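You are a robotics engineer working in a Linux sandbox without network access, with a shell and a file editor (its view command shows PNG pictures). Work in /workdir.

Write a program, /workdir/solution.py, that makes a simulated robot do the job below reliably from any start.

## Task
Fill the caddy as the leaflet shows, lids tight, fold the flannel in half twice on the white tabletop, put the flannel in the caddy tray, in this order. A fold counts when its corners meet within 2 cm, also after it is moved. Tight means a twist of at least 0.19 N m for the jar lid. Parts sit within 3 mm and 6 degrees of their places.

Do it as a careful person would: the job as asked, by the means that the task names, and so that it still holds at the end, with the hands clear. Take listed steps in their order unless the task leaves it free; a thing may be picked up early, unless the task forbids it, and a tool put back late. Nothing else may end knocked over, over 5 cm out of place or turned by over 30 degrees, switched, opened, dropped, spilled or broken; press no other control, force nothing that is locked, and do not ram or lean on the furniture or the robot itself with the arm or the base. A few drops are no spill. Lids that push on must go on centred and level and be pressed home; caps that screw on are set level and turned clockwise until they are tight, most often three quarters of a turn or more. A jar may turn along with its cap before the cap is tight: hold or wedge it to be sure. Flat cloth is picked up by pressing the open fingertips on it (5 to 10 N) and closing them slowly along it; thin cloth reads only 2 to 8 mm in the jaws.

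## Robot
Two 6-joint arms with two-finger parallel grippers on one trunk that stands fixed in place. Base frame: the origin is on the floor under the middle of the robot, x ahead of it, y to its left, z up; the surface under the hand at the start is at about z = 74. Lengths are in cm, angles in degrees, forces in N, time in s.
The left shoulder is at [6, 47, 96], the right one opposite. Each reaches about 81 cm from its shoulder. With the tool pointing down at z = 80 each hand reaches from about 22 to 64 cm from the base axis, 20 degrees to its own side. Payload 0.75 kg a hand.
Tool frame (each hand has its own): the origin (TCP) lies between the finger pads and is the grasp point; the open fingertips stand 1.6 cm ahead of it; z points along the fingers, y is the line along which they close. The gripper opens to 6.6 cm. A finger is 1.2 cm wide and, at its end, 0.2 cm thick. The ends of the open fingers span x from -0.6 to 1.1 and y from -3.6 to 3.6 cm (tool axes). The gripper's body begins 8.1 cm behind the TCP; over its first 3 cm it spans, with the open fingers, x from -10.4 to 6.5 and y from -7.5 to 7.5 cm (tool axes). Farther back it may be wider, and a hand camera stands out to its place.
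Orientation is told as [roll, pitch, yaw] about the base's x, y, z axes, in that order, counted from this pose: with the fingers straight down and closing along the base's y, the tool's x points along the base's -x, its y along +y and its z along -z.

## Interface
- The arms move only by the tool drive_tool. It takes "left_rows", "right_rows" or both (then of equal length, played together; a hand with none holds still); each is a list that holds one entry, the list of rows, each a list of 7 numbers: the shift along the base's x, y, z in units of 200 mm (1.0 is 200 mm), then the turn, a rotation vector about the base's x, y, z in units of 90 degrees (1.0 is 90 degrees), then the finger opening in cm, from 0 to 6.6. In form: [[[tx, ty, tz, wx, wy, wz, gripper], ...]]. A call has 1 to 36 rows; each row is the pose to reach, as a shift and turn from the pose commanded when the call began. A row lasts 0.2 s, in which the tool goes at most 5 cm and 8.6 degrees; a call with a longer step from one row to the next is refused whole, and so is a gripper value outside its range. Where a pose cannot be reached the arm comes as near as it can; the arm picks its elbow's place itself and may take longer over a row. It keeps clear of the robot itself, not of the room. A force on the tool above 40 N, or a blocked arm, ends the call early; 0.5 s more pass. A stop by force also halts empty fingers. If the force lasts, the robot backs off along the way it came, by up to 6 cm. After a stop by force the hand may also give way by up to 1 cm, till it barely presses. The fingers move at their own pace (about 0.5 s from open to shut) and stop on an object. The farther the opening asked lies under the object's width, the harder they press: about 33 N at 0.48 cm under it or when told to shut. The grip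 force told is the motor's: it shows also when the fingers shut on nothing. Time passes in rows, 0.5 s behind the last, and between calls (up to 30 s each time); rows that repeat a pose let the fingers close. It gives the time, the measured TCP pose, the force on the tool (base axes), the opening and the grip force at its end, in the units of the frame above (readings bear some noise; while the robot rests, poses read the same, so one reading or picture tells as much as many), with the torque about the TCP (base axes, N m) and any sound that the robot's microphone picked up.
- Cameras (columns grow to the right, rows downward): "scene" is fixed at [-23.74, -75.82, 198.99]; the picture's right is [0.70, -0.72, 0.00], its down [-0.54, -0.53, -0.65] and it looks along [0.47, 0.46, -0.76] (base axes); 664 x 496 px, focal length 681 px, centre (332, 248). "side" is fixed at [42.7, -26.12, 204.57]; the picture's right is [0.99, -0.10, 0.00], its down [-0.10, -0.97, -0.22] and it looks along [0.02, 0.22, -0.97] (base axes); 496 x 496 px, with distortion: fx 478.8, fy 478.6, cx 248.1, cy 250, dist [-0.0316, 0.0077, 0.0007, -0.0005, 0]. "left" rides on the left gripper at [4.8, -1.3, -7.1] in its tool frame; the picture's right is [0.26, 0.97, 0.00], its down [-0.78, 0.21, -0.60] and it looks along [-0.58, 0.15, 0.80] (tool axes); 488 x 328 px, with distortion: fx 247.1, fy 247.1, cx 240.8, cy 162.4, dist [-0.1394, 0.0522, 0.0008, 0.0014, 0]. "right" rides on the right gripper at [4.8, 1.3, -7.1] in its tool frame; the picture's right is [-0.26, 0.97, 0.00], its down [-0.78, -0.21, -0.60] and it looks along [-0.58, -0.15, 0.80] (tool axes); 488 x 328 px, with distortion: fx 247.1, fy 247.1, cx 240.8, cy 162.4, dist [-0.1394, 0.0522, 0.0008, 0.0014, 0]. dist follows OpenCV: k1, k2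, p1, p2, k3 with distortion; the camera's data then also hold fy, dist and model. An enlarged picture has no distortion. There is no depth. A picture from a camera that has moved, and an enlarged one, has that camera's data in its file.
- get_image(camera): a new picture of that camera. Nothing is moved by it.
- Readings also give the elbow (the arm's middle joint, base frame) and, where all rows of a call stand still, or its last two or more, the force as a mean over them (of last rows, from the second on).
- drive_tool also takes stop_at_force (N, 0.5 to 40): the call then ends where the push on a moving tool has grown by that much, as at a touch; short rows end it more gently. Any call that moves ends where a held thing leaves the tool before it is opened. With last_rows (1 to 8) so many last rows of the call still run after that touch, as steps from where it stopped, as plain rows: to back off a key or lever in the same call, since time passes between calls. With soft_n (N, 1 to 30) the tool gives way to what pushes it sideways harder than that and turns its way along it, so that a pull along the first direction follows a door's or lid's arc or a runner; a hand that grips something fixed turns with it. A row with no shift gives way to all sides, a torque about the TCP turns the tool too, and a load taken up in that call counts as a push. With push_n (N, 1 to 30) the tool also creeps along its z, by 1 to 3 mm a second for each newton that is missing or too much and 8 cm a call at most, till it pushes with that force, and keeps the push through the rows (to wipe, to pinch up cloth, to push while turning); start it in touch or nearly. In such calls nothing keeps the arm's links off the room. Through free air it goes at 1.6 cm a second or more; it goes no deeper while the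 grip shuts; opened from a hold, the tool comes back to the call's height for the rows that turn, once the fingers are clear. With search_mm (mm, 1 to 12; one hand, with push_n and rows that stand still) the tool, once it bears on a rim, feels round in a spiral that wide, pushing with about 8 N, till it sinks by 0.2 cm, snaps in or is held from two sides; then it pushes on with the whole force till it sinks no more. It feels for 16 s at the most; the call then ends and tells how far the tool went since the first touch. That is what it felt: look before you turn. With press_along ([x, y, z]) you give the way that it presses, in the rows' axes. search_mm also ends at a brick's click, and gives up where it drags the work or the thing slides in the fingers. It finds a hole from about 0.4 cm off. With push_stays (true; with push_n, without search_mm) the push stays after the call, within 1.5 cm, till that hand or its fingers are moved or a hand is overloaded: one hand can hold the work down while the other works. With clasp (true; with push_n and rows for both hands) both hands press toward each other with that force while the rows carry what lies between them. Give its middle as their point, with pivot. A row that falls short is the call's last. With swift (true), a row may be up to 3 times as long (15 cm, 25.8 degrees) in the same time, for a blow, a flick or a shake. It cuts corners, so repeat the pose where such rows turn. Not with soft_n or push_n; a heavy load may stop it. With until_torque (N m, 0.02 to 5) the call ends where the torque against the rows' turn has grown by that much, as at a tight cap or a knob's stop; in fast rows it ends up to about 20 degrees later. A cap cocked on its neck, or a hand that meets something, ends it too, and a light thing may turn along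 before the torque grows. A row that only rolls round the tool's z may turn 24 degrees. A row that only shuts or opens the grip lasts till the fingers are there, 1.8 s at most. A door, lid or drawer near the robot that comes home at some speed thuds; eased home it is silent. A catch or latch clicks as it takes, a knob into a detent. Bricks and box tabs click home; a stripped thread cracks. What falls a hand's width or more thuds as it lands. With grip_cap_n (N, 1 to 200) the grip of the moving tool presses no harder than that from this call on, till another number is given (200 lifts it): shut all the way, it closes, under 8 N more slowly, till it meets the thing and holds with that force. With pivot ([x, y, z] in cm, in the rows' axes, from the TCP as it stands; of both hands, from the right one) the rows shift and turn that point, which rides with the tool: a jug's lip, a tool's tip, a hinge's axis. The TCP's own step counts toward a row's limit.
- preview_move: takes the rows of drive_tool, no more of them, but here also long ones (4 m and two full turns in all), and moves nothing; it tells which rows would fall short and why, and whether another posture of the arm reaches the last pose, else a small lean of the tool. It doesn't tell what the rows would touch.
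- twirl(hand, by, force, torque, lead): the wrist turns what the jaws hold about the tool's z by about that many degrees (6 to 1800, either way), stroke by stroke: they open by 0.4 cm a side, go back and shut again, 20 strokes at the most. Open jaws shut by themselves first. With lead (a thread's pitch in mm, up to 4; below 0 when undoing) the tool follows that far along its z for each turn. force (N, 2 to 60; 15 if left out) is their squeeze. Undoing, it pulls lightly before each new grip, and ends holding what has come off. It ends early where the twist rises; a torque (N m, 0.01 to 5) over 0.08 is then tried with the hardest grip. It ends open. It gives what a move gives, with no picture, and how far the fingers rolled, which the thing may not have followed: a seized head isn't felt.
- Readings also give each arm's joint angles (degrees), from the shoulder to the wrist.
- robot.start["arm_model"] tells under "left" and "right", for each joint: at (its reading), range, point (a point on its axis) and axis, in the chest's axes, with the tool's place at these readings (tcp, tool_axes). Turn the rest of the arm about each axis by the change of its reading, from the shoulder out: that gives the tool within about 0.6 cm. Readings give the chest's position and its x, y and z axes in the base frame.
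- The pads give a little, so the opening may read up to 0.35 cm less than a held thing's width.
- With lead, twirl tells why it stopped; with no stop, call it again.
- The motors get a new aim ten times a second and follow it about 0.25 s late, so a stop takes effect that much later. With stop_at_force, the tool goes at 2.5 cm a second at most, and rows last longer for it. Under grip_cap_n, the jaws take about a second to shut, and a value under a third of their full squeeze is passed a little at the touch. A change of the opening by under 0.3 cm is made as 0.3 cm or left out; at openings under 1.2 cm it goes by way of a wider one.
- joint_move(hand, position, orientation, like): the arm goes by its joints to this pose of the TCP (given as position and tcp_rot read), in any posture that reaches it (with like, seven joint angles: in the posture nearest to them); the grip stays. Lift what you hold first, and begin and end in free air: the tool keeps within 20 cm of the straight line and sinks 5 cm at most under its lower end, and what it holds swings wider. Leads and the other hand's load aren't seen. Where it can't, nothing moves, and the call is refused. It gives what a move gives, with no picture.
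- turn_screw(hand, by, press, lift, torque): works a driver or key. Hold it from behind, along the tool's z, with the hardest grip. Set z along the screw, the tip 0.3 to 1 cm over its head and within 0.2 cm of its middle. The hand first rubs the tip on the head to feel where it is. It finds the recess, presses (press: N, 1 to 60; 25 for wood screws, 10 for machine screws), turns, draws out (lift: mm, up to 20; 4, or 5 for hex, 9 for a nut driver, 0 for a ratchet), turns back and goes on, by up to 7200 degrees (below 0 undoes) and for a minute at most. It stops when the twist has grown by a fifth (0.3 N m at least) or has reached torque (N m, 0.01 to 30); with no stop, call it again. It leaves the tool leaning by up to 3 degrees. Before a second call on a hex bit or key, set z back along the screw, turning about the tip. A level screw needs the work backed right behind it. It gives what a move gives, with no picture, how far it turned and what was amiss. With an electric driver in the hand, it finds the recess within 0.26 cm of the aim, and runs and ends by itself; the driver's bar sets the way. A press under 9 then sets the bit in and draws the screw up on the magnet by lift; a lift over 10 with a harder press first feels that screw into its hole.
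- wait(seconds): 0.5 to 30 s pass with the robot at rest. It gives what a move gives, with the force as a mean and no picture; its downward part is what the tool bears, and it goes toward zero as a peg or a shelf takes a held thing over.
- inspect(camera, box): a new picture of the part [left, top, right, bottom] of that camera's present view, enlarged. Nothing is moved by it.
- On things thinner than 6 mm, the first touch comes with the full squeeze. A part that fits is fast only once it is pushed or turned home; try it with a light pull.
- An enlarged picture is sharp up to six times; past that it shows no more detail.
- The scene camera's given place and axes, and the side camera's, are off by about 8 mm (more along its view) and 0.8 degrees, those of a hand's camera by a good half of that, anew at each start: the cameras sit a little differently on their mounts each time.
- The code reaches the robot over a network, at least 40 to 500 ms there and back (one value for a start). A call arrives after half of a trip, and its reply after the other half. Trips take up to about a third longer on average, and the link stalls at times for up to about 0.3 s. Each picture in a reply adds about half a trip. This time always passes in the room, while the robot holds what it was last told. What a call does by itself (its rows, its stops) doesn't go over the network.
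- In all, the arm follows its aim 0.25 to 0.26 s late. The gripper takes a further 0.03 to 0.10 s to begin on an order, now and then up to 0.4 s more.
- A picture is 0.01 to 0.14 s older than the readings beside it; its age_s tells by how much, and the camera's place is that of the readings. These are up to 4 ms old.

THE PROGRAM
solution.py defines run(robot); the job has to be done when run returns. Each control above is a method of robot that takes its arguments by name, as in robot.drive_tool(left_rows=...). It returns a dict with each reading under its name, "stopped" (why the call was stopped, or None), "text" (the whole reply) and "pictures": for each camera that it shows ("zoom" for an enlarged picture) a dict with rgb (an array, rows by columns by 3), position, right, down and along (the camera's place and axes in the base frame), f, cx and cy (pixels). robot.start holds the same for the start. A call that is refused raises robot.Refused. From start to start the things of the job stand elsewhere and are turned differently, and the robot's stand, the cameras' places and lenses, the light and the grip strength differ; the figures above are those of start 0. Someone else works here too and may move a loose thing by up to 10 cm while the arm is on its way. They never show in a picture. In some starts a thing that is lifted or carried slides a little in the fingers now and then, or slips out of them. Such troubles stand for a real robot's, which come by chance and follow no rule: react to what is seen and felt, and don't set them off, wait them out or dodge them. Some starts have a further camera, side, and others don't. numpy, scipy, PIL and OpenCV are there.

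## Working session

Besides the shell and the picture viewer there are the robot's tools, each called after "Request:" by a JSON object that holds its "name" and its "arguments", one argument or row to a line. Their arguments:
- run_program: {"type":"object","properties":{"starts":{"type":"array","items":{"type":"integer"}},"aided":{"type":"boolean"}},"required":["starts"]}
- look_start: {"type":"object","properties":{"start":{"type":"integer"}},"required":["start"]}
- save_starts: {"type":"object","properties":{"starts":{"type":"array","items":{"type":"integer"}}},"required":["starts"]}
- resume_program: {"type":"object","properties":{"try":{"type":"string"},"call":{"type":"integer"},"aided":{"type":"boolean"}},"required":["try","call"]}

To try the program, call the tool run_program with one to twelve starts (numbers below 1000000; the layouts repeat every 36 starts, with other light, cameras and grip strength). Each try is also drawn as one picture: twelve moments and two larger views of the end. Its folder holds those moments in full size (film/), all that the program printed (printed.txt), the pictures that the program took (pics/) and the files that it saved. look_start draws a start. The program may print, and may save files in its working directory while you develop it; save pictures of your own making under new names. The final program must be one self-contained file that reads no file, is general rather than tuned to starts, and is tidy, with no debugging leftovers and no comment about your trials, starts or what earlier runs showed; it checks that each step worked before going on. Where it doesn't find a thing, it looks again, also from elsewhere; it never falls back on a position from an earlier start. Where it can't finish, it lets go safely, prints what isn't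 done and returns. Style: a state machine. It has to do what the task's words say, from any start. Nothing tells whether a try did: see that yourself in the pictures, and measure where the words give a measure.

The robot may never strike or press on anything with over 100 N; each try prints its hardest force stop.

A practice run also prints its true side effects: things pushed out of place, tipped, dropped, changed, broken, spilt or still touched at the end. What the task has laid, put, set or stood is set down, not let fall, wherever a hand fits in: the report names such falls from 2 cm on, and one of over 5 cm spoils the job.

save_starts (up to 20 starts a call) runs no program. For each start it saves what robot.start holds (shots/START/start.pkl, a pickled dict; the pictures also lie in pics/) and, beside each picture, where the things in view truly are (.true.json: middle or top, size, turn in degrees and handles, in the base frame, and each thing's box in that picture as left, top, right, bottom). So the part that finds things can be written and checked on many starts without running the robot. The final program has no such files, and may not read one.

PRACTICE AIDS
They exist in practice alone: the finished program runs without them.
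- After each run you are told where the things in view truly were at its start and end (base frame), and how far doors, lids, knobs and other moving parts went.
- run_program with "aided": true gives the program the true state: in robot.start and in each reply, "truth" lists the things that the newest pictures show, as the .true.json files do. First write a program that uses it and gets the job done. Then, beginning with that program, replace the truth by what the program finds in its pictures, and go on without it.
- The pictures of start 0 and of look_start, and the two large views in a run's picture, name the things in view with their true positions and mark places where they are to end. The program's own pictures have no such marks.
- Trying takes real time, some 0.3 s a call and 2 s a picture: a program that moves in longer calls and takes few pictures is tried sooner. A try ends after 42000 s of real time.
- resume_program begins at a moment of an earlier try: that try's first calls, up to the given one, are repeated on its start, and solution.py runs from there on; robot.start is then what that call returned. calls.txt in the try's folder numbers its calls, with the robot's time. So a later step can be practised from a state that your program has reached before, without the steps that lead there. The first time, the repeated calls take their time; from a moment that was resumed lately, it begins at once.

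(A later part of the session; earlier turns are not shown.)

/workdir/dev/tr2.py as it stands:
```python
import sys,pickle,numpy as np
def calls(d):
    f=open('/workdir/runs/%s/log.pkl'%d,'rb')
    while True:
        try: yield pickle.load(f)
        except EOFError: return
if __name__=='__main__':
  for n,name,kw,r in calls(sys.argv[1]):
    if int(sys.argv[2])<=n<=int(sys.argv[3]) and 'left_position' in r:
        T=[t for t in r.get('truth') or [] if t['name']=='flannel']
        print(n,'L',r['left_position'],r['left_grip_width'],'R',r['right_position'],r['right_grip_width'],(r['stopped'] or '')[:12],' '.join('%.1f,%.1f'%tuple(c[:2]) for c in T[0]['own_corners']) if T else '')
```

Request:
{"name": "run_program", "arguments": {
  "starts": [10008,10009,10011,10012,10013,10014,10015,10016,10017,10018,10019,10020]
}}

```text
start 10008: the program ran to its end; ended at 1025 s after 620 calls; force stops 0; side effects: none; picture: runs/155_start10008/film.png
truly, at the start (base frame, cm): caddy middle [44.4, -29.0, 75.5], turned -68.0 degrees; soaking jar middle [36.8, 34.5, 76.8], turned 49.0 degrees; ring sieve middle [37.9, 56.6, 76.3], turned -4.0 degrees; silver wash bottle middle [39.3, 24.6, 78.5], turned 122.0 degrees; eye loupe middle [27.8, 15.1, 76.2], turned 4.0 degrees; ring brush middle [43.7, 37.4, 78.5], turned -106.0 degrees; jar lid middle [26.2, 40.6, 74.7], turned 100.0 degrees; bottle cap middle [53.2, 44.6, 75.0], turned -69.0 degrees; flannel middle [48.2, 4.5, 74.2], its own corners [[31.9, 17.2, 74.1], [34.9, -11.2, 74.3], [64.5, -8.3, 74.1], [61.6, 20.2, 74.1]], 96% lying open; white tabletop top [56.2, 7.5, 74.0], turned -90.0 degrees; caddy tray top [48.7, -27.3, 74.8], turned -68.0 degrees
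truly, at the end (base frame, cm): caddy middle [44.4, -29.0, 75.5], turned -68.0 degrees; soaking jar middle [32.7, -26.8, 77.6], turned -124.0 degrees; ring sieve middle [32.6, -26.8, 77.5], turned -116.0 degrees; silver wash bottle middle [33.6, -34.2, 79.3], turned 77.0 degrees; eye loupe middle [36.0, -40.3, 77.0], turned -6.0 degrees; ring brush middle [39.3, -35.2, 79.3], turned 136.0 degrees; jar lid middle [32.7, -26.8, 80.0], turned 132.0 degrees; bottle cap middle [33.6, -34.2, 83.4], turned -171.0 degrees; flannel middle [46.0, 1.3, 74.2], its own corners [[60.9, -5.6, 74.1], [31.0, -5.5, 74.1], [31.0, -5.3, 74.3], [60.9, -5.8, 74.3]], 51% lying open; white tabletop top [56.2, 7.5, 74.0], turned -90.0 degrees; caddy tray top [48.7, -27.3, 74.8], turned -68.0 degrees; leaflet middle [75.6, -12.3, 87.3], turned -93.0 degrees
fold_twice: the fingers do not hold the flannel as meant
fold_twice: the fingers do not hold the flannel as meant
fold_twice: the fingers do not hold the flannel as meant
fold_twice: the fingers do not hold the flannel as meant
not done: fold it again, put it in the tray

start 10009: the program ran to its end; ended at 940 s after 547 calls; force stops 0; side effects: none; picture: runs/155_start10009/film.png
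truly, at the start (base frame, cm): caddy middle [43.6, -30.3, 75.5], turned -100.0 degrees; soaking jar middle [26.3, 8.3, 76.8], turned -168.0 degrees; ring sieve middle [51.5, 47.1, 76.3], turned -28.0 degrees; silver wash bottle middle [37.1, 20.4, 78.5], turned -27.0 degrees; eye loupe middle [29.2, 29.6, 76.2], turned 163.0 degrees; ring brush middle [50.3, 30.3, 78.5], turned -105.0 degrees; jar lid middle [42.0, 34.7, 74.7], turned 83.0 degrees; bottle cap middle [27.8, 22.9, 75.0], turned -66.0 degrees; flannel middle [48.2, 4.5, 74.2], its own corners [[31.9, 17.2, 74.1], [34.9, -11.2, 74.3], [64.5, -8.3, 74.1], [61.6, 20.2, 74.1]], 96% lying open; white tabletop top [56.2, 7.5, 74.0], turned -90.0 degrees; caddy tray top [48.2, -31.1, 74.8], turned -100.0 degrees; leaflet middle [76.4, -0.5, 87.3], turned -94.0 degrees
truly, at the end (base frame, cm): caddy middle [43.7, -30.3, 75.5], turned -100.0 degrees; soaking jar middle [34.9, -22.2, 77.6], turned 1.0 degrees; ring sieve middle [34.9, -22.3, 77.5], turned 77.0 degrees; silver wash bottle middle [31.7, -28.9, 79.3], turned -85.0 degrees; eye loupe middle [30.4, -35.4, 77.0], turned 100.0 degrees; ring brush middle [36.0, -33.0, 79.3], turned -100.0 degrees; jar lid middle [34.9, -22.2, 80.0], turned 39.0 degrees; bottle cap middle [31.7, -28.9, 83.4], turned -71.0 degrees; flannel middle [48.2, -31.8, 75.2], its own corners [[39.4, -36.8, 74.9], [40.0, -36.9, 75.7], [40.4, -37.3, 75.2], [39.2, -37.0, 75.0]], 26% lying open; white tabletop top [56.2, 7.5, 74.0], turned -90.0 degrees; caddy tray top [48.2, -31.1, 74.8], turned -100.0 degrees
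done

start 10011: the program ran to its end; ended at 1118 s after 611 calls; force stops 0; side effects: none; picture: runs/155_start10011/film.png
truly, at the start (base frame, cm): caddy middle [41.8, -29.3, 75.5], turned -23.0 degrees; soaking jar middle [48.2, 29.2, 76.8], turned -158.0 degrees; ring sieve middle [60.0, 41.0, 76.3], turned 7.0 degrees; silver wash bottle middle [27.0, 12.1, 78.5], turned 128.0 degrees; eye loupe middle [34.7, 34.4, 76.2], turned -81.0 degrees; ring brush middle [29.8, 41.8, 78.5], turned -53.0 degrees; jar lid middle [46.7, 53.1, 74.7], turned 41.0 degrees; bottle cap middle [40.8, 40.8, 75.0], turned 143.0 degrees; flannel middle [50.0, 5.5, 74.2], its own corners [[34.6, 19.3, 74.1], [35.7, -9.2, 74.3], [65.3, -8.4, 74.1], [64.4, 20.2, 74.1]], 97% lying open; white tabletop top [56.2, 7.5, 74.0], turned -90.0 degrees; caddy tray top [43.6, -25.0, 74.8], turned -23.0 degrees
truly, at the end (base frame, cm): caddy middle [41.8, -29.3, 75.5], turned -23.0 degrees; soaking jar middle [31.9, -36.0, 77.6], turned -51.0 degrees; ring sieve middle [31.8, -35.9, 77.5], turned 168.0 degrees; silver wash bottle middle [37.9, -40.7, 79.3], turned 53.0 degrees; eye loupe middle [44.0, -43.3, 77.0], turned -79.0 degrees; ring brush middle [42.8, -37.2, 79.3], turned 84.0 degrees; jar lid middle [31.9, -36.0, 80.0], turned -22.0 degrees; bottle cap middle [37.9, -40.7, 83.4], turned 65.0 degrees; flannel middle [43.4, -25.5, 75.3], its own corners [[46.7, -34.9, 74.9], [45.7, -34.6, 75.6], [47.8, -34.2, 75.2], [46.9, -35.1, 75.1]], 26% lying open; white tabletop top [56.2, 7.5, 74.0], turned -90.0 degrees; caddy tray top [43.6, -25.0, 74.8], turned -23.0 degrees
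fold_twice: the fingers do not hold the flannel as meant
done

start 10012: the program ran to its end; ended at 982 s after 539 calls; force stops 0; side effects: none; picture: runs/155_start10012/film.png
truly, at the start (base frame, cm): caddy middle [45.1, -30.3, 75.5], turned -108.0 degrees; soaking jar middle [50.6, 52.4, 76.8], turned 92.0 degrees; ring sieve middle [41.0, 31.6, 76.3], turned 24.0 degrees; silver wash bottle middle [32.1, -8.8, 78.5], turned 175.0 degrees; eye loupe middle [27.9, 37.3, 76.2], turned 118.0 degrees; ring brush middle [34.3, 33.1, 78.5], turned -107.0 degrees; jar lid middle [57.5, 27.4, 74.7], turned -25.0 degrees; bottle cap middle [47.5, 21.1, 75.0], turned -12.0 degrees; flannel middle [48.2, 4.5, 74.2], its own corners [[31.9, 17.2, 74.1], [34.9, -11.2, 74.3], [64.5, -8.3, 74.1], [61.6, 20.2, 74.1]], 96% lying open; white tabletop top [56.2, 7.5, 74.0], turned -90.0 degrees; caddy tray top [49.5, -31.7, 74.8], turned -108.0 degrees
truly, at the end (base frame, cm): caddy middle [45.1, -30.3, 75.5], turned -107.0 degrees; soaking jar middle [37.4, -21.2, 77.6], turned -173.0 degrees; ring sieve middle [37.3, -21.3, 77.5], turned 157.0 degrees; silver wash bottle middle [33.4, -27.4, 79.3], turned 156.0 degrees; eye loupe middle [31.4, -33.7, 77.0], turned 39.0 degrees; ring brush middle [37.2, -32.0, 79.3], turned -112.0 degrees; jar lid middle [37.4, -21.2, 80.0], turned 139.0 degrees; bottle cap middle [33.4, -27.4, 83.4], turned -50.0 degrees; flannel middle [49.4, -31.9, 75.3], its own corners [[41.8, -36.5, 74.9], [40.5, -35.6, 75.5], [40.8, -35.9, 75.2], [39.9, -35.9, 74.9]], 26% lying open; white tabletop top [56.2, 7.5, 74.0], turned -90.0 degrees; caddy tray top [49.5, -31.7, 74.8], turned -107.0 degrees; leaflet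 middle [78.0, -11.5, 87.3], turned -90.0 degrees
done

start 10013: the program ran to its end; ended at 1095 s after 611 calls; force stops 0; side effects: none; picture: runs/155_start10013/film.png
truly, at the start (base frame, cm): caddy middle [42.6, -23.0, 75.5], turned -103.0 degrees; soaking jar middle [37.6, 34.5, 76.8], turned 132.0 degrees; ring sieve middle [23.0, 14.5, 76.3], turned -157.0 degrees; silver wash bottle middle [47.4, 30.4, 78.5], turned -160.0 degrees; eye loupe middle [32.1, 26.0, 76.2], turned 107.0 degrees; ring brush middle [21.6, 41.1, 78.5], turned -73.0 degrees; jar lid middle [52.7, 47.9, 74.7], turned 97.0 degrees; bottle cap middle [38.5, 45.5, 75.0], turned -8.0 degrees; flannel middle [43.2, 9.5, 74.2], its own corners [[26.9, 22.2, 74.1], [29.9, -6.2, 74.3], [59.5, -3.3, 74.1], [56.6, 25.2, 74.1]], 96% lying open; white tabletop top [51.2, 12.5, 74.0], turned -90.0 degrees; caddy tray top [47.0, -24.0, 74.8], turned -103.0 degrees; leaflet middle [71.5, -2.9, 87.3], turned -89.0 degrees
truly, at the end (base frame, cm): caddy middle [42.6, -23.0, 75.5], turned -103.0 degrees; soaking jar middle [34.3, -14.4, 77.6], turned -92.0 degrees; ring sieve middle [34.4, -14.5, 77.5], turned -41.0 degrees; silver wash bottle middle [30.7, -21.0, 79.3], turned 136.0 degrees; eye loupe middle [29.3, -27.4, 77.0], turned 53.0 degrees; ring brush middle [34.8, -25.3, 79.4], turned -89.0 degrees; jar lid middle [34.3, -14.4, 80.0], turned 110.0 degrees; bottle cap middle [30.7, -21.0, 83.4], turned -61.0 degrees; flannel middle [46.1, 5.2, 74.2], its own corners [[61.2, -1.5, 74.1], [31.3, -1.9, 74.1], [31.1, -1.5, 74.2], [61.1, -1.7, 74.2]], 51% lying open; white tabletop top [51.2, 12.5, 74.0], turned -90.0 degrees; caddy tray top [47.0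, -24.0, 74.8], turned -103.0 degrees; leaflet middle [71.5, -2.9, 87.3], turned -89.0 degrees
fold_twice: the fingers do not hold the flannel as meant
fold_twice: the fingers do not hold the flannel as meant
fold_twice: the fingers do not hold the flannel as meant
fold_twice: the fingers do not hold the flannel as meant
not done: fold it again, put it in the tray

start 10014: the program ran to its end; ended at 1045 s after 571 calls; force stops 0; side effects: none; picture: runs/155_start10014/film.png
truly, at the start (base frame, cm): caddy middle [42.5, -29.1, 75.5], turned -158.0 degrees; soaking jar middle [27.5, -2.1, 76.8], turned 59.0 degrees; ring sieve middle [37.2, 32.2, 76.3], turned 65.0 degrees; silver wash bottle middle [30.6, 27.2, 78.5], turned -51.0 degrees; eye loupe middle [57.7, 35.3, 76.2], turned 28.0 degrees; ring brush middle [27.8, 36.9, 78.5], turned -74.0 degrees; jar lid middle [34.7, 47.0, 74.7], turned -92.0 degrees; bottle cap middle [46.5, 26.8, 75.0], turned 111.0 degrees; flannel middle [49.7, 6.1, 74.2], its own corners [[33.7, 19.2, 74.1], [36.1, -9.3, 74.3], [65.7, -7.1, 74.1], [63.4, 21.5, 74.1]], 97% lying open; white tabletop top [56.2, 7.5, 74.0], turned -90.0 degrees; caddy tray top [44.1, -33.4, 74.8], turned -158.0 degrees
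truly, at the end (base frame, cm): caddy middle [42.5, -29.1, 75.5], turned -158.0 degrees; soaking jar middle [44.7, -17.4, 77.6], turned 155.0 degrees; ring sieve middle [44.7, -17.4, 77.5], turned 121.0 degrees; silver wash bottle middle [37.3, -18.2, 79.3], turned -104.0 degrees; eye loupe middle [31.2, -20.6, 77.0], turned 0.0 degrees; ring brush middle [36.1, -24.0, 79.3], turned -132.0 degrees; jar lid middle [44.7, -17.4, 80.0], turned 156.0 degrees; bottle cap middle [37.3, -18.2, 83.4], turned 73.0 degrees; flannel middle [44.0, -34.0, 75.2], its own corners [[35.0, -29.5, 74.9], [35.4, -29.4, 75.7], [35.2, -30.3, 75.2], [34.6, -29.7, 75.0]], 26% lying open; white tabletop top [56.2, 7.5, 74.0], turned -90.0 degrees; caddy tray top [44.1, -33.4, 74.8], turned -158.0 degrees
done

start 10015: the program ran to its end; ended at 849 s after 566 calls; force stops 0; side effects: ring brush on the floor; picture: runs/155_start10015/film.png
truly, at the start (base frame, cm): caddy middle [45.3, -28.9, 75.5], turned -8.0 degrees; soaking jar middle [57.2, 28.4, 76.8], turned -20.0 degrees; ring sieve middle [40.3, 46.4, 76.3], turned 124.0 degrees; silver wash bottle middle [48.5, 54.2, 78.5], turned 147.0 degrees; eye loupe middle [35.8, 21.9, 76.2], turned -58.0 degrees; ring brush middle [29.2, 34.6, 78.5], turned -107.0 degrees; jar lid middle [43.2, 29.1, 74.7], turned 175.0 degrees; bottle cap middle [31.4, 28.0, 75.0], turned 62.0 degrees; flannel middle [49.9, 5.5, 74.2], its own corners [[34.3, 19.0, 74.1], [35.9, -9.5, 74.3], [65.5, -8.1, 74.1], [64.0, 20.5, 74.1]], 96% lying open; white tabletop top [56.2, 7.5, 74.0], turned -90.0 degrees; caddy tray top [45.9, -24.3, 74.8], turned -8.0 degrees
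truly, at the end (base frame, cm): caddy middle [45.3, -28.9, 75.5], turned -8.0 degrees; soaking jar middle [37.6, -38.0, 77.6], turned 151.0 degrees; ring sieve middle [37.6, -38.1, 77.5], turned -157.0 degrees; silver wash bottle middle [44.6, -40.9, 79.3], turned 118.0 degrees; eye loupe middle [51.1, -41.8, 77.0], turned -25.0 degrees; ring brush middle [35.7, 8.1, 0.8], turned -82.0 degrees; jar lid middle [37.6, -38.0, 80.0], turned 155.0 degrees; bottle cap middle [44.6, -40.9, 83.4], turned -176.0 degrees; flannel middle [49.9, 5.5, 74.2], its own corners [[34.3, 19.0, 74.1], [35.9, -9.5, 74.3], [65.5, -8.1, 74.1], [64.0, 20.5, 74.1]], 96% lying open; white tabletop top [56.2, 7.5, 74.0], turned -90.0 degrees; caddy tray top [45.9, -24.3, 74.8], turned -8.0 degrees; supply carton middle [80.5, 47.0, 79.0], turned -87.0 degrees; leaflet middle [76.6, -2.5, 87.3], turned -86.0 degrees
seat: the brush does not go into its seat
survey: not found: brush
survey: not found: brush
survey: not found: brush
not done: seat the brush, fold the flannel once, fold it again, put it in the tray

start 10016: the program ran to its end; ended at 1049 s after 545 calls; force stops 0; side effects: none; picture: runs/155_start10016/film.png
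truly, at the start (base frame, cm): caddy middle [41.1, -26.3, 75.5], turned -78.0 degrees; soaking jar middle [27.4, 19.5, 76.8], turned 53.0 degrees; ring sieve middle [46.1, 43.5, 76.3], turned 17.0 degrees; silver wash bottle middle [34.7, 32.5, 78.5], turned -56.0 degrees; eye loupe middle [42.1, 53.4, 76.2], turned 174.0 degrees; ring brush middle [36.4, 43.3, 78.5], turned -117.0 degrees; jar lid middle [45.3, 26.1, 74.7], turned 38.0 degrees; bottle cap middle [29.3, 11.3, 75.0], turned 155.0 degrees; flannel middle [48.2, 4.5, 74.2], its own corners [[31.9, 17.2, 74.1], [34.9, -11.2, 74.3], [64.5, -8.3, 74.1], [61.6, 20.2, 74.1]], 96% lying open; white tabletop top [56.2, 7.5, 74.0], turned -90.0 degrees; caddy tray top [45.6, -25.4, 74.8], turned -78.0 degrees
truly, at the end (base frame, cm): caddy middle [41.1, -26.3, 75.5], turned -78.0 degrees; soaking jar middle [30.0, -22.0, 77.6], turned -137.0 degrees; ring sieve middle [30.0, -22.0, 77.5], turned 142.0 degrees; silver wash bottle middle [29.5, -29.5, 79.3], turned -110.0 degrees; eye loupe middle [30.8, -36.0, 77.0], turned 100.0 degrees; ring brush middle [35.1, -31.6, 79.3], turned -110.0 degrees; jar lid middle [30.0, -22.0, 80.0], turned 44.0 degrees; bottle cap middle [29.5, -29.5, 83.4], turned 124.0 degrees; flannel middle [45.7, -25.6, 75.2], its own corners [[40.0, -33.8, 74.9], [39.8, -33.3, 75.7], [40.5, -33.7, 75.3], [39.9, -34.2, 75.0]], 26% lying open; white tabletop top [56.2, 7.5, 74.0], turned -90.0 degrees; caddy tray top [45.6, -25.4, 74.8], turned -78.0 degrees
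done

start 10017: the program ran to its end; ended at 256 s after 138 calls; force stops 0; side effects: none; picture: runs/155_start10017/film.png
truly, at the start (base frame, cm): caddy middle [43.2, -30.4, 75.5], turned 68.0 degrees; soaking jar middle [34.2, 50.7, 76.8], turned 84.0 degrees; ring sieve middle [27.1, 32.4, 76.3], turned 25.0 degrees; silver wash bottle middle [51.3, 29.2, 78.5], turned 100.0 degrees; eye loupe middle [50.8, 36.3, 76.2], turned -110.0 degrees; ring brush middle [46.6, 45.5, 78.5], turned -60.0 degrees; jar lid middle [34.0, 21.7, 74.7], turned -101.0 degrees; bottle cap middle [27.4, 21.3, 75.0], turned 179.0 degrees; flannel middle [48.2, 4.5, 74.2], its own corners [[31.9, 17.2, 74.1], [34.9, -11.2, 74.3], [64.5, -8.3, 74.1], [61.6, 20.2, 74.1]], 96% lying open; white tabletop top [56.2, 7.5, 74.0], turned -90.0 degrees; caddy tray top [38.9, -28.7, 74.8], turned 68.0 degrees
truly, at the end (base frame, cm): caddy middle [43.2, -30.4, 75.5], turned 68.0 degrees; soaking jar middle [38.1, 59.6, 76.8], turned 86.0 degrees; ring sieve middle [27.1, 32.4, 76.3], turned 25.0 degrees; silver wash bottle middle [51.3, 29.2, 78.5], turned 100.0 degrees; eye loupe middle [50.8, 36.3, 76.2], turned -110.0 degrees; ring brush middle [46.6, 45.5, 78.5], turned -60.0 degrees; jar lid middle [34.0, 21.7, 74.7], turned -101.0 degrees; bottle cap middle [27.4, 21.3, 75.0], turned 179.0 degrees; flannel middle [48.2, 4.5, 74.2], its own corners [[31.9, 17.2, 74.1], [34.9, -11.2, 74.3], [64.5, -8.3, 74.1], [61.6, 20.2, 74.1]], 96% lying open; white tabletop top [56.2, 7.5, 74.0], turned -90.0 degrees; caddy tray top [38.9, -28.7, 74.8], turned 68.0 degrees; leaflet middle [75.0, -11.6, 87.3], turned -91.0 degrees; supply carton middle [80.5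, 47.0, 79.0], turned -87.0 degrees
hand_over: the jar is not where it was
survey: not found: jar
survey: not found: jar
survey: not found: jar
not done: seat the jar, seat the sieve, seat the lid, seat the bottle, seat the cap, seat the loupe, seat the brush, fold the flannel once, fold it again, put it in the tray

start 10018: the program ran to its end; ended at 1127 s after 574 calls; force stops 0; side effects: none; picture: runs/155_start10018/film.png
truly, at the start (base frame, cm): caddy middle [38.7, -30.5, 75.5], turned -14.0 degrees; soaking jar middle [33.0, 36.6, 76.8], turned 60.0 degrees; ring sieve middle [40.9, 34.5, 76.3], turned 175.0 degrees; silver wash bottle middle [54.9, 27.6, 78.5], turned 88.0 degrees; eye loupe middle [36.2, 23.9, 76.2], turned 107.0 degrees; ring brush middle [39.6, 40.6, 78.5], turned -98.0 degrees; jar lid middle [48.7, 43.6, 74.7], turned 162.0 degrees; bottle cap middle [29.2, 25.9, 75.0], turned 165.0 degrees; flannel middle [48.2, 4.5, 74.2], its own corners [[31.9, 17.2, 74.1], [34.9, -11.2, 74.3], [64.5, -8.3, 74.1], [61.6, 20.2, 74.1]], 96% lying open; white tabletop top [56.2, 7.5, 74.0], turned -90.0 degrees; caddy tray top [39.8, -26.0, 74.8], turned -14.0 degrees
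truly, at the end (base frame, cm): caddy middle [38.7, -30.5, 75.5], turned -14.0 degrees; soaking jar middle [30.0, -38.6, 77.6], turned 162.0 degrees; ring sieve middle [29.9, -38.7, 77.5], turned -53.0 degrees; silver wash bottle middle [36.6, -42.3, 79.3], turned 29.0 degrees; eye loupe middle [43.0, -44.0, 77.0], turned 136.0 degrees; ring brush middle [40.9, -38.3, 79.3], turned 41.0 degrees; jar lid middle [30.0, -38.6, 80.0], turned 110.0 degrees; bottle cap middle [36.6, -42.3, 83.4], turned 102.0 degrees; flannel middle [40.3, -26.2, 75.3], its own corners [[44.8, -34.7, 74.9], [44.8, -34.8, 75.5], [45.5, -34.6, 75.2], [45.3, -34.7, 74.9]], 26% lying open; white tabletop top [56.2, 7.5, 74.0], turned -90.0 degrees; caddy tray top [39.8, -26.0, 74.8], turned -14.0 degrees
done

start 10019: the program ran to its end; ended at 977 s after 569 calls; force stops 0; side effects: none; picture: runs/155_start10019/film.png
truly, at the start (base frame, cm): caddy middle [45.2, -30.5, 75.5], turned -87.0 degrees; soaking jar middle [55.4, 41.5, 76.8], turned -93.0 degrees; ring sieve middle [34.4, 20.8, 76.3], turned 146.0 degrees; silver wash bottle middle [38.6, 35.2, 78.5], turned -60.0 degrees; eye loupe middle [32.5, 51.1, 76.2], turned 25.0 degrees; ring brush middle [47.5, 41.3, 78.5], turned -117.0 degrees; jar lid middle [51.6, 24.7, 74.7], turned -174.0 degrees; bottle cap middle [28.9, 0.1, 75.0], turned -159.0 degrees; flannel middle [48.2, 4.5, 74.2], its own corners [[31.9, 17.2, 74.1], [34.9, -11.2, 74.3], [64.5, -8.3, 74.1], [61.6, 20.2, 74.1]], 96% lying open; white tabletop top [56.2, 7.5, 74.0], turned -90.0 degrees; caddy tray top [49.8, -30.3, 74.8], turned -87.0 degrees
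truly, at the end (base frame, cm): caddy middle [45.2, -30.5, 75.5], turned -87.0 degrees; soaking jar middle [34.8, -24.7, 77.6], turned 64.0 degrees; ring sieve middle [34.8, -24.7, 77.5], turned -62.0 degrees; silver wash bottle middle [33.2, -32.0, 79.3], turned -140.0 degrees; eye loupe middle [33.7, -38.6, 77.0], turned -55.0 degrees; ring brush middle [38.4, -34.9, 79.3], turned -117.0 degrees; jar lid middle [34.8, -24.7, 80.0], turned -178.0 degrees; bottle cap middle [33.2, -32.0, 83.4], turned 161.0 degrees; flannel middle [50.2, -30.8, 75.2], its own corners [[43.2, -38.3, 74.9], [43.4, -37.5, 75.7], [44.2, -37.8, 75.3], [43.3, -38.5, 75.0]], 26% lying open; white tabletop top [56.2, 7.5, 74.0], turned -90.0 degrees; caddy tray top [49.8, -30.3, 74.8], turned -87.0 degrees; leaflet middle [75.6, -8.0, 87.3], turned -93.0 degrees
seat: the loupe is not where it was
done

start 10020: the program ran to its end; ended at 968 s after 518 calls; force stops 0; side effects: none; picture: runs/155_start10020/film.png
truly, at the start (base frame, cm): caddy middle [37.1, -28.0, 75.5], turned 7.0 degrees; soaking jar middle [27.3, 5.3, 76.8], turned -96.0 degrees; ring sieve middle [58.7, 26.4, 76.3], turned 12.0 degrees; silver wash bottle middle [48.8, 34.1, 78.5], turned 157.0 degrees; eye loupe middle [31.9, 25.8, 76.2], turned 19.0 degrees; ring brush middle [27.4, 39.6, 78.5], turned -72.0 degrees; jar lid middle [36.8, 52.5, 74.7], turned -125.0 degrees; bottle cap middle [39.8, 37.3, 75.0], turned -48.0 degrees; flannel middle [48.2, 4.5, 74.2], its own corners [[31.9, 17.2, 74.1], [34.9, -11.2, 74.3], [64.5, -8.3, 74.1], [61.6, 20.2, 74.1]], 96% lying open; white tabletop top [56.2, 7.5, 74.0], turned -90.0 degrees; caddy tray top [36.5, -23.5, 74.8],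 turned 7.0 degrees
truly, at the end (base frame, cm): caddy middle [37.1, -28.0, 75.5], turned 7.0 degrees; soaking jar middle [32.0, -38.9, 77.6], turned 85.0 degrees; ring sieve middle [31.9, -38.8, 77.5], turned -171.0 degrees; silver wash bottle middle [39.4, -39.8, 79.3], turned 48.0 degrees; eye loupe middle [46.0, -39.0, 77.0], turned 70.0 degrees; ring brush middle [41.9, -34.4, 79.3], turned 87.0 degrees; jar lid middle [32.0, -38.9, 80.0], turned -176.0 degrees; bottle cap middle [39.4, -39.8, 83.4], turned -112.0 degrees; flannel middle [36.9, -23.1, 75.2], its own corners [[44.6, -29.7, 74.9], [44.3, -29.3, 75.7], [44.7, -28.9, 75.2], [44.9, -29.4, 74.9]], 26% lying open; white tabletop top [56.2, 7.5, 74.0], turned -90.0 degrees; caddy tray top [36.5, -23.5, 74.8], turned 7.0 degrees
done
```

```bash
cd /workdir; ls runs/155_start10008 runs/155_start10008/pics | tail -40 | tr '\n' ' '; echo; sed -n 455,500p runs/155_start10008/calls.txt | cut -c1-200; cat dev/pc.py
```

```text
515_right.json 515_right.png 517_left.json 517_left.png 519_left.json 519_left.png 533_left.json 533_left.png 535_left.json 535_left.png 537_left.json 537_left.png 538_right.json 538_right.png 555_left.json 555_left.png 569_left.json 569_left.png 571_left.json 571_left.png 573_left.json 573_left.png 598_left.json 598_left.png 600_left.json 600_left.png 602_left.json 602_left.png 626_left.json 626_left.png 628_left.json 628_left.png 630_left.json 630_left.png 652_left.json 652_left.png 654_left.json 654_left.png 656_left.json 656_left.png 
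455 687.1 s drive_tool
456 688.3 s drive_tool
457 689.5 s drive_tool
458 691.0 s drive_tool
459 692.8 s drive_tool
460 694.4 s drive_tool
461 695.6 s drive_tool
462 697.2 s drive_tool
463 699.6 s drive_tool
464 700.6 s drive_tool
465 701.8 s drive_tool
466 701.8 s get_image
467 704.8 s drive_tool
468 704.8 s get_image
469 706.5 s drive_tool
470 706.6 s get_image
471 710.8 s drive_tool
472 712.2 s drive_tool
473 713.5 s drive_tool
474 714.7 s drive_tool
475 715.9 s drive_tool
476 717.0 s drive_tool
477 718.8 s drive_tool
478 720.2 s drive_tool
479 723.6 s drive_tool
480 725.9 s drive_tool
481 730.9 s drive_tool
482 735.2 s drive_tool
483 735.3 s get_image
484 737.2 s drive_tool
485 737.3 s get_image
486 741.7 s drive_tool
487 741.8 s get_image
488 741.9 s get_image
489 743.4 s drive_tool
490 744.6 s drive_tool
491 745.8 s drive_tool
492 747.0 s drive_tool
493 748.2 s drive_tool
494 750.0 s drive_tool
495 751.4 s drive_tool
496 759.7 s drive_tool
497 763.3 s drive_tool
498 765.4 s drive_tool
499 771.5 s drive_tool
500 773.5 s drive_tool
"""pc.py height cols RUN:call ... -> view/m.png (picture taken at or next after that call)"""
import sys,glob,os,cv2,numpy as np; sys.path.insert(0,'/workdir/dev')
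from tr2 import calls
H,cols=int(sys.argv[1]),int(sys.argv[2]); ims=[]; C={}
for a in sys.argv[3:]:
    run,n=a.split(':'); 
    if run not in C:
        log=list(calls(run)); fs=sorted((f for f in glob.glob('/workdir/runs/%s/pics/*.png'%run) if not os.path.basename(f).startswith('000')),key=lambda f:int(os.path.basename(f).split('_')[0]))
        C[run]=list(zip([n for n,_,_,r in log[1:] for c in r.get('pictures',{})],fs))
    for k in n.split(','):
        k,f=next((m,f) for m,f in C[run] if m>=int(k)); im=cv2.imread(f); im=cv2.resize(im,(int(H*1.49),H),interpolation=cv2.INTER_CUBIC)
        cv2.putText(im,'%s:%d'%(run.split('start')[1],k),(4,16),0,.55,(0,255,255),1); ims.append(im)
while len(ims)%cols: ims.append(0*ims[0])
cv2.imwrite('/workdir/view/m.png',np.vstack([np.hstack(ims[k:k+cols]) for k in range(0,len(ims),cols)]))
```

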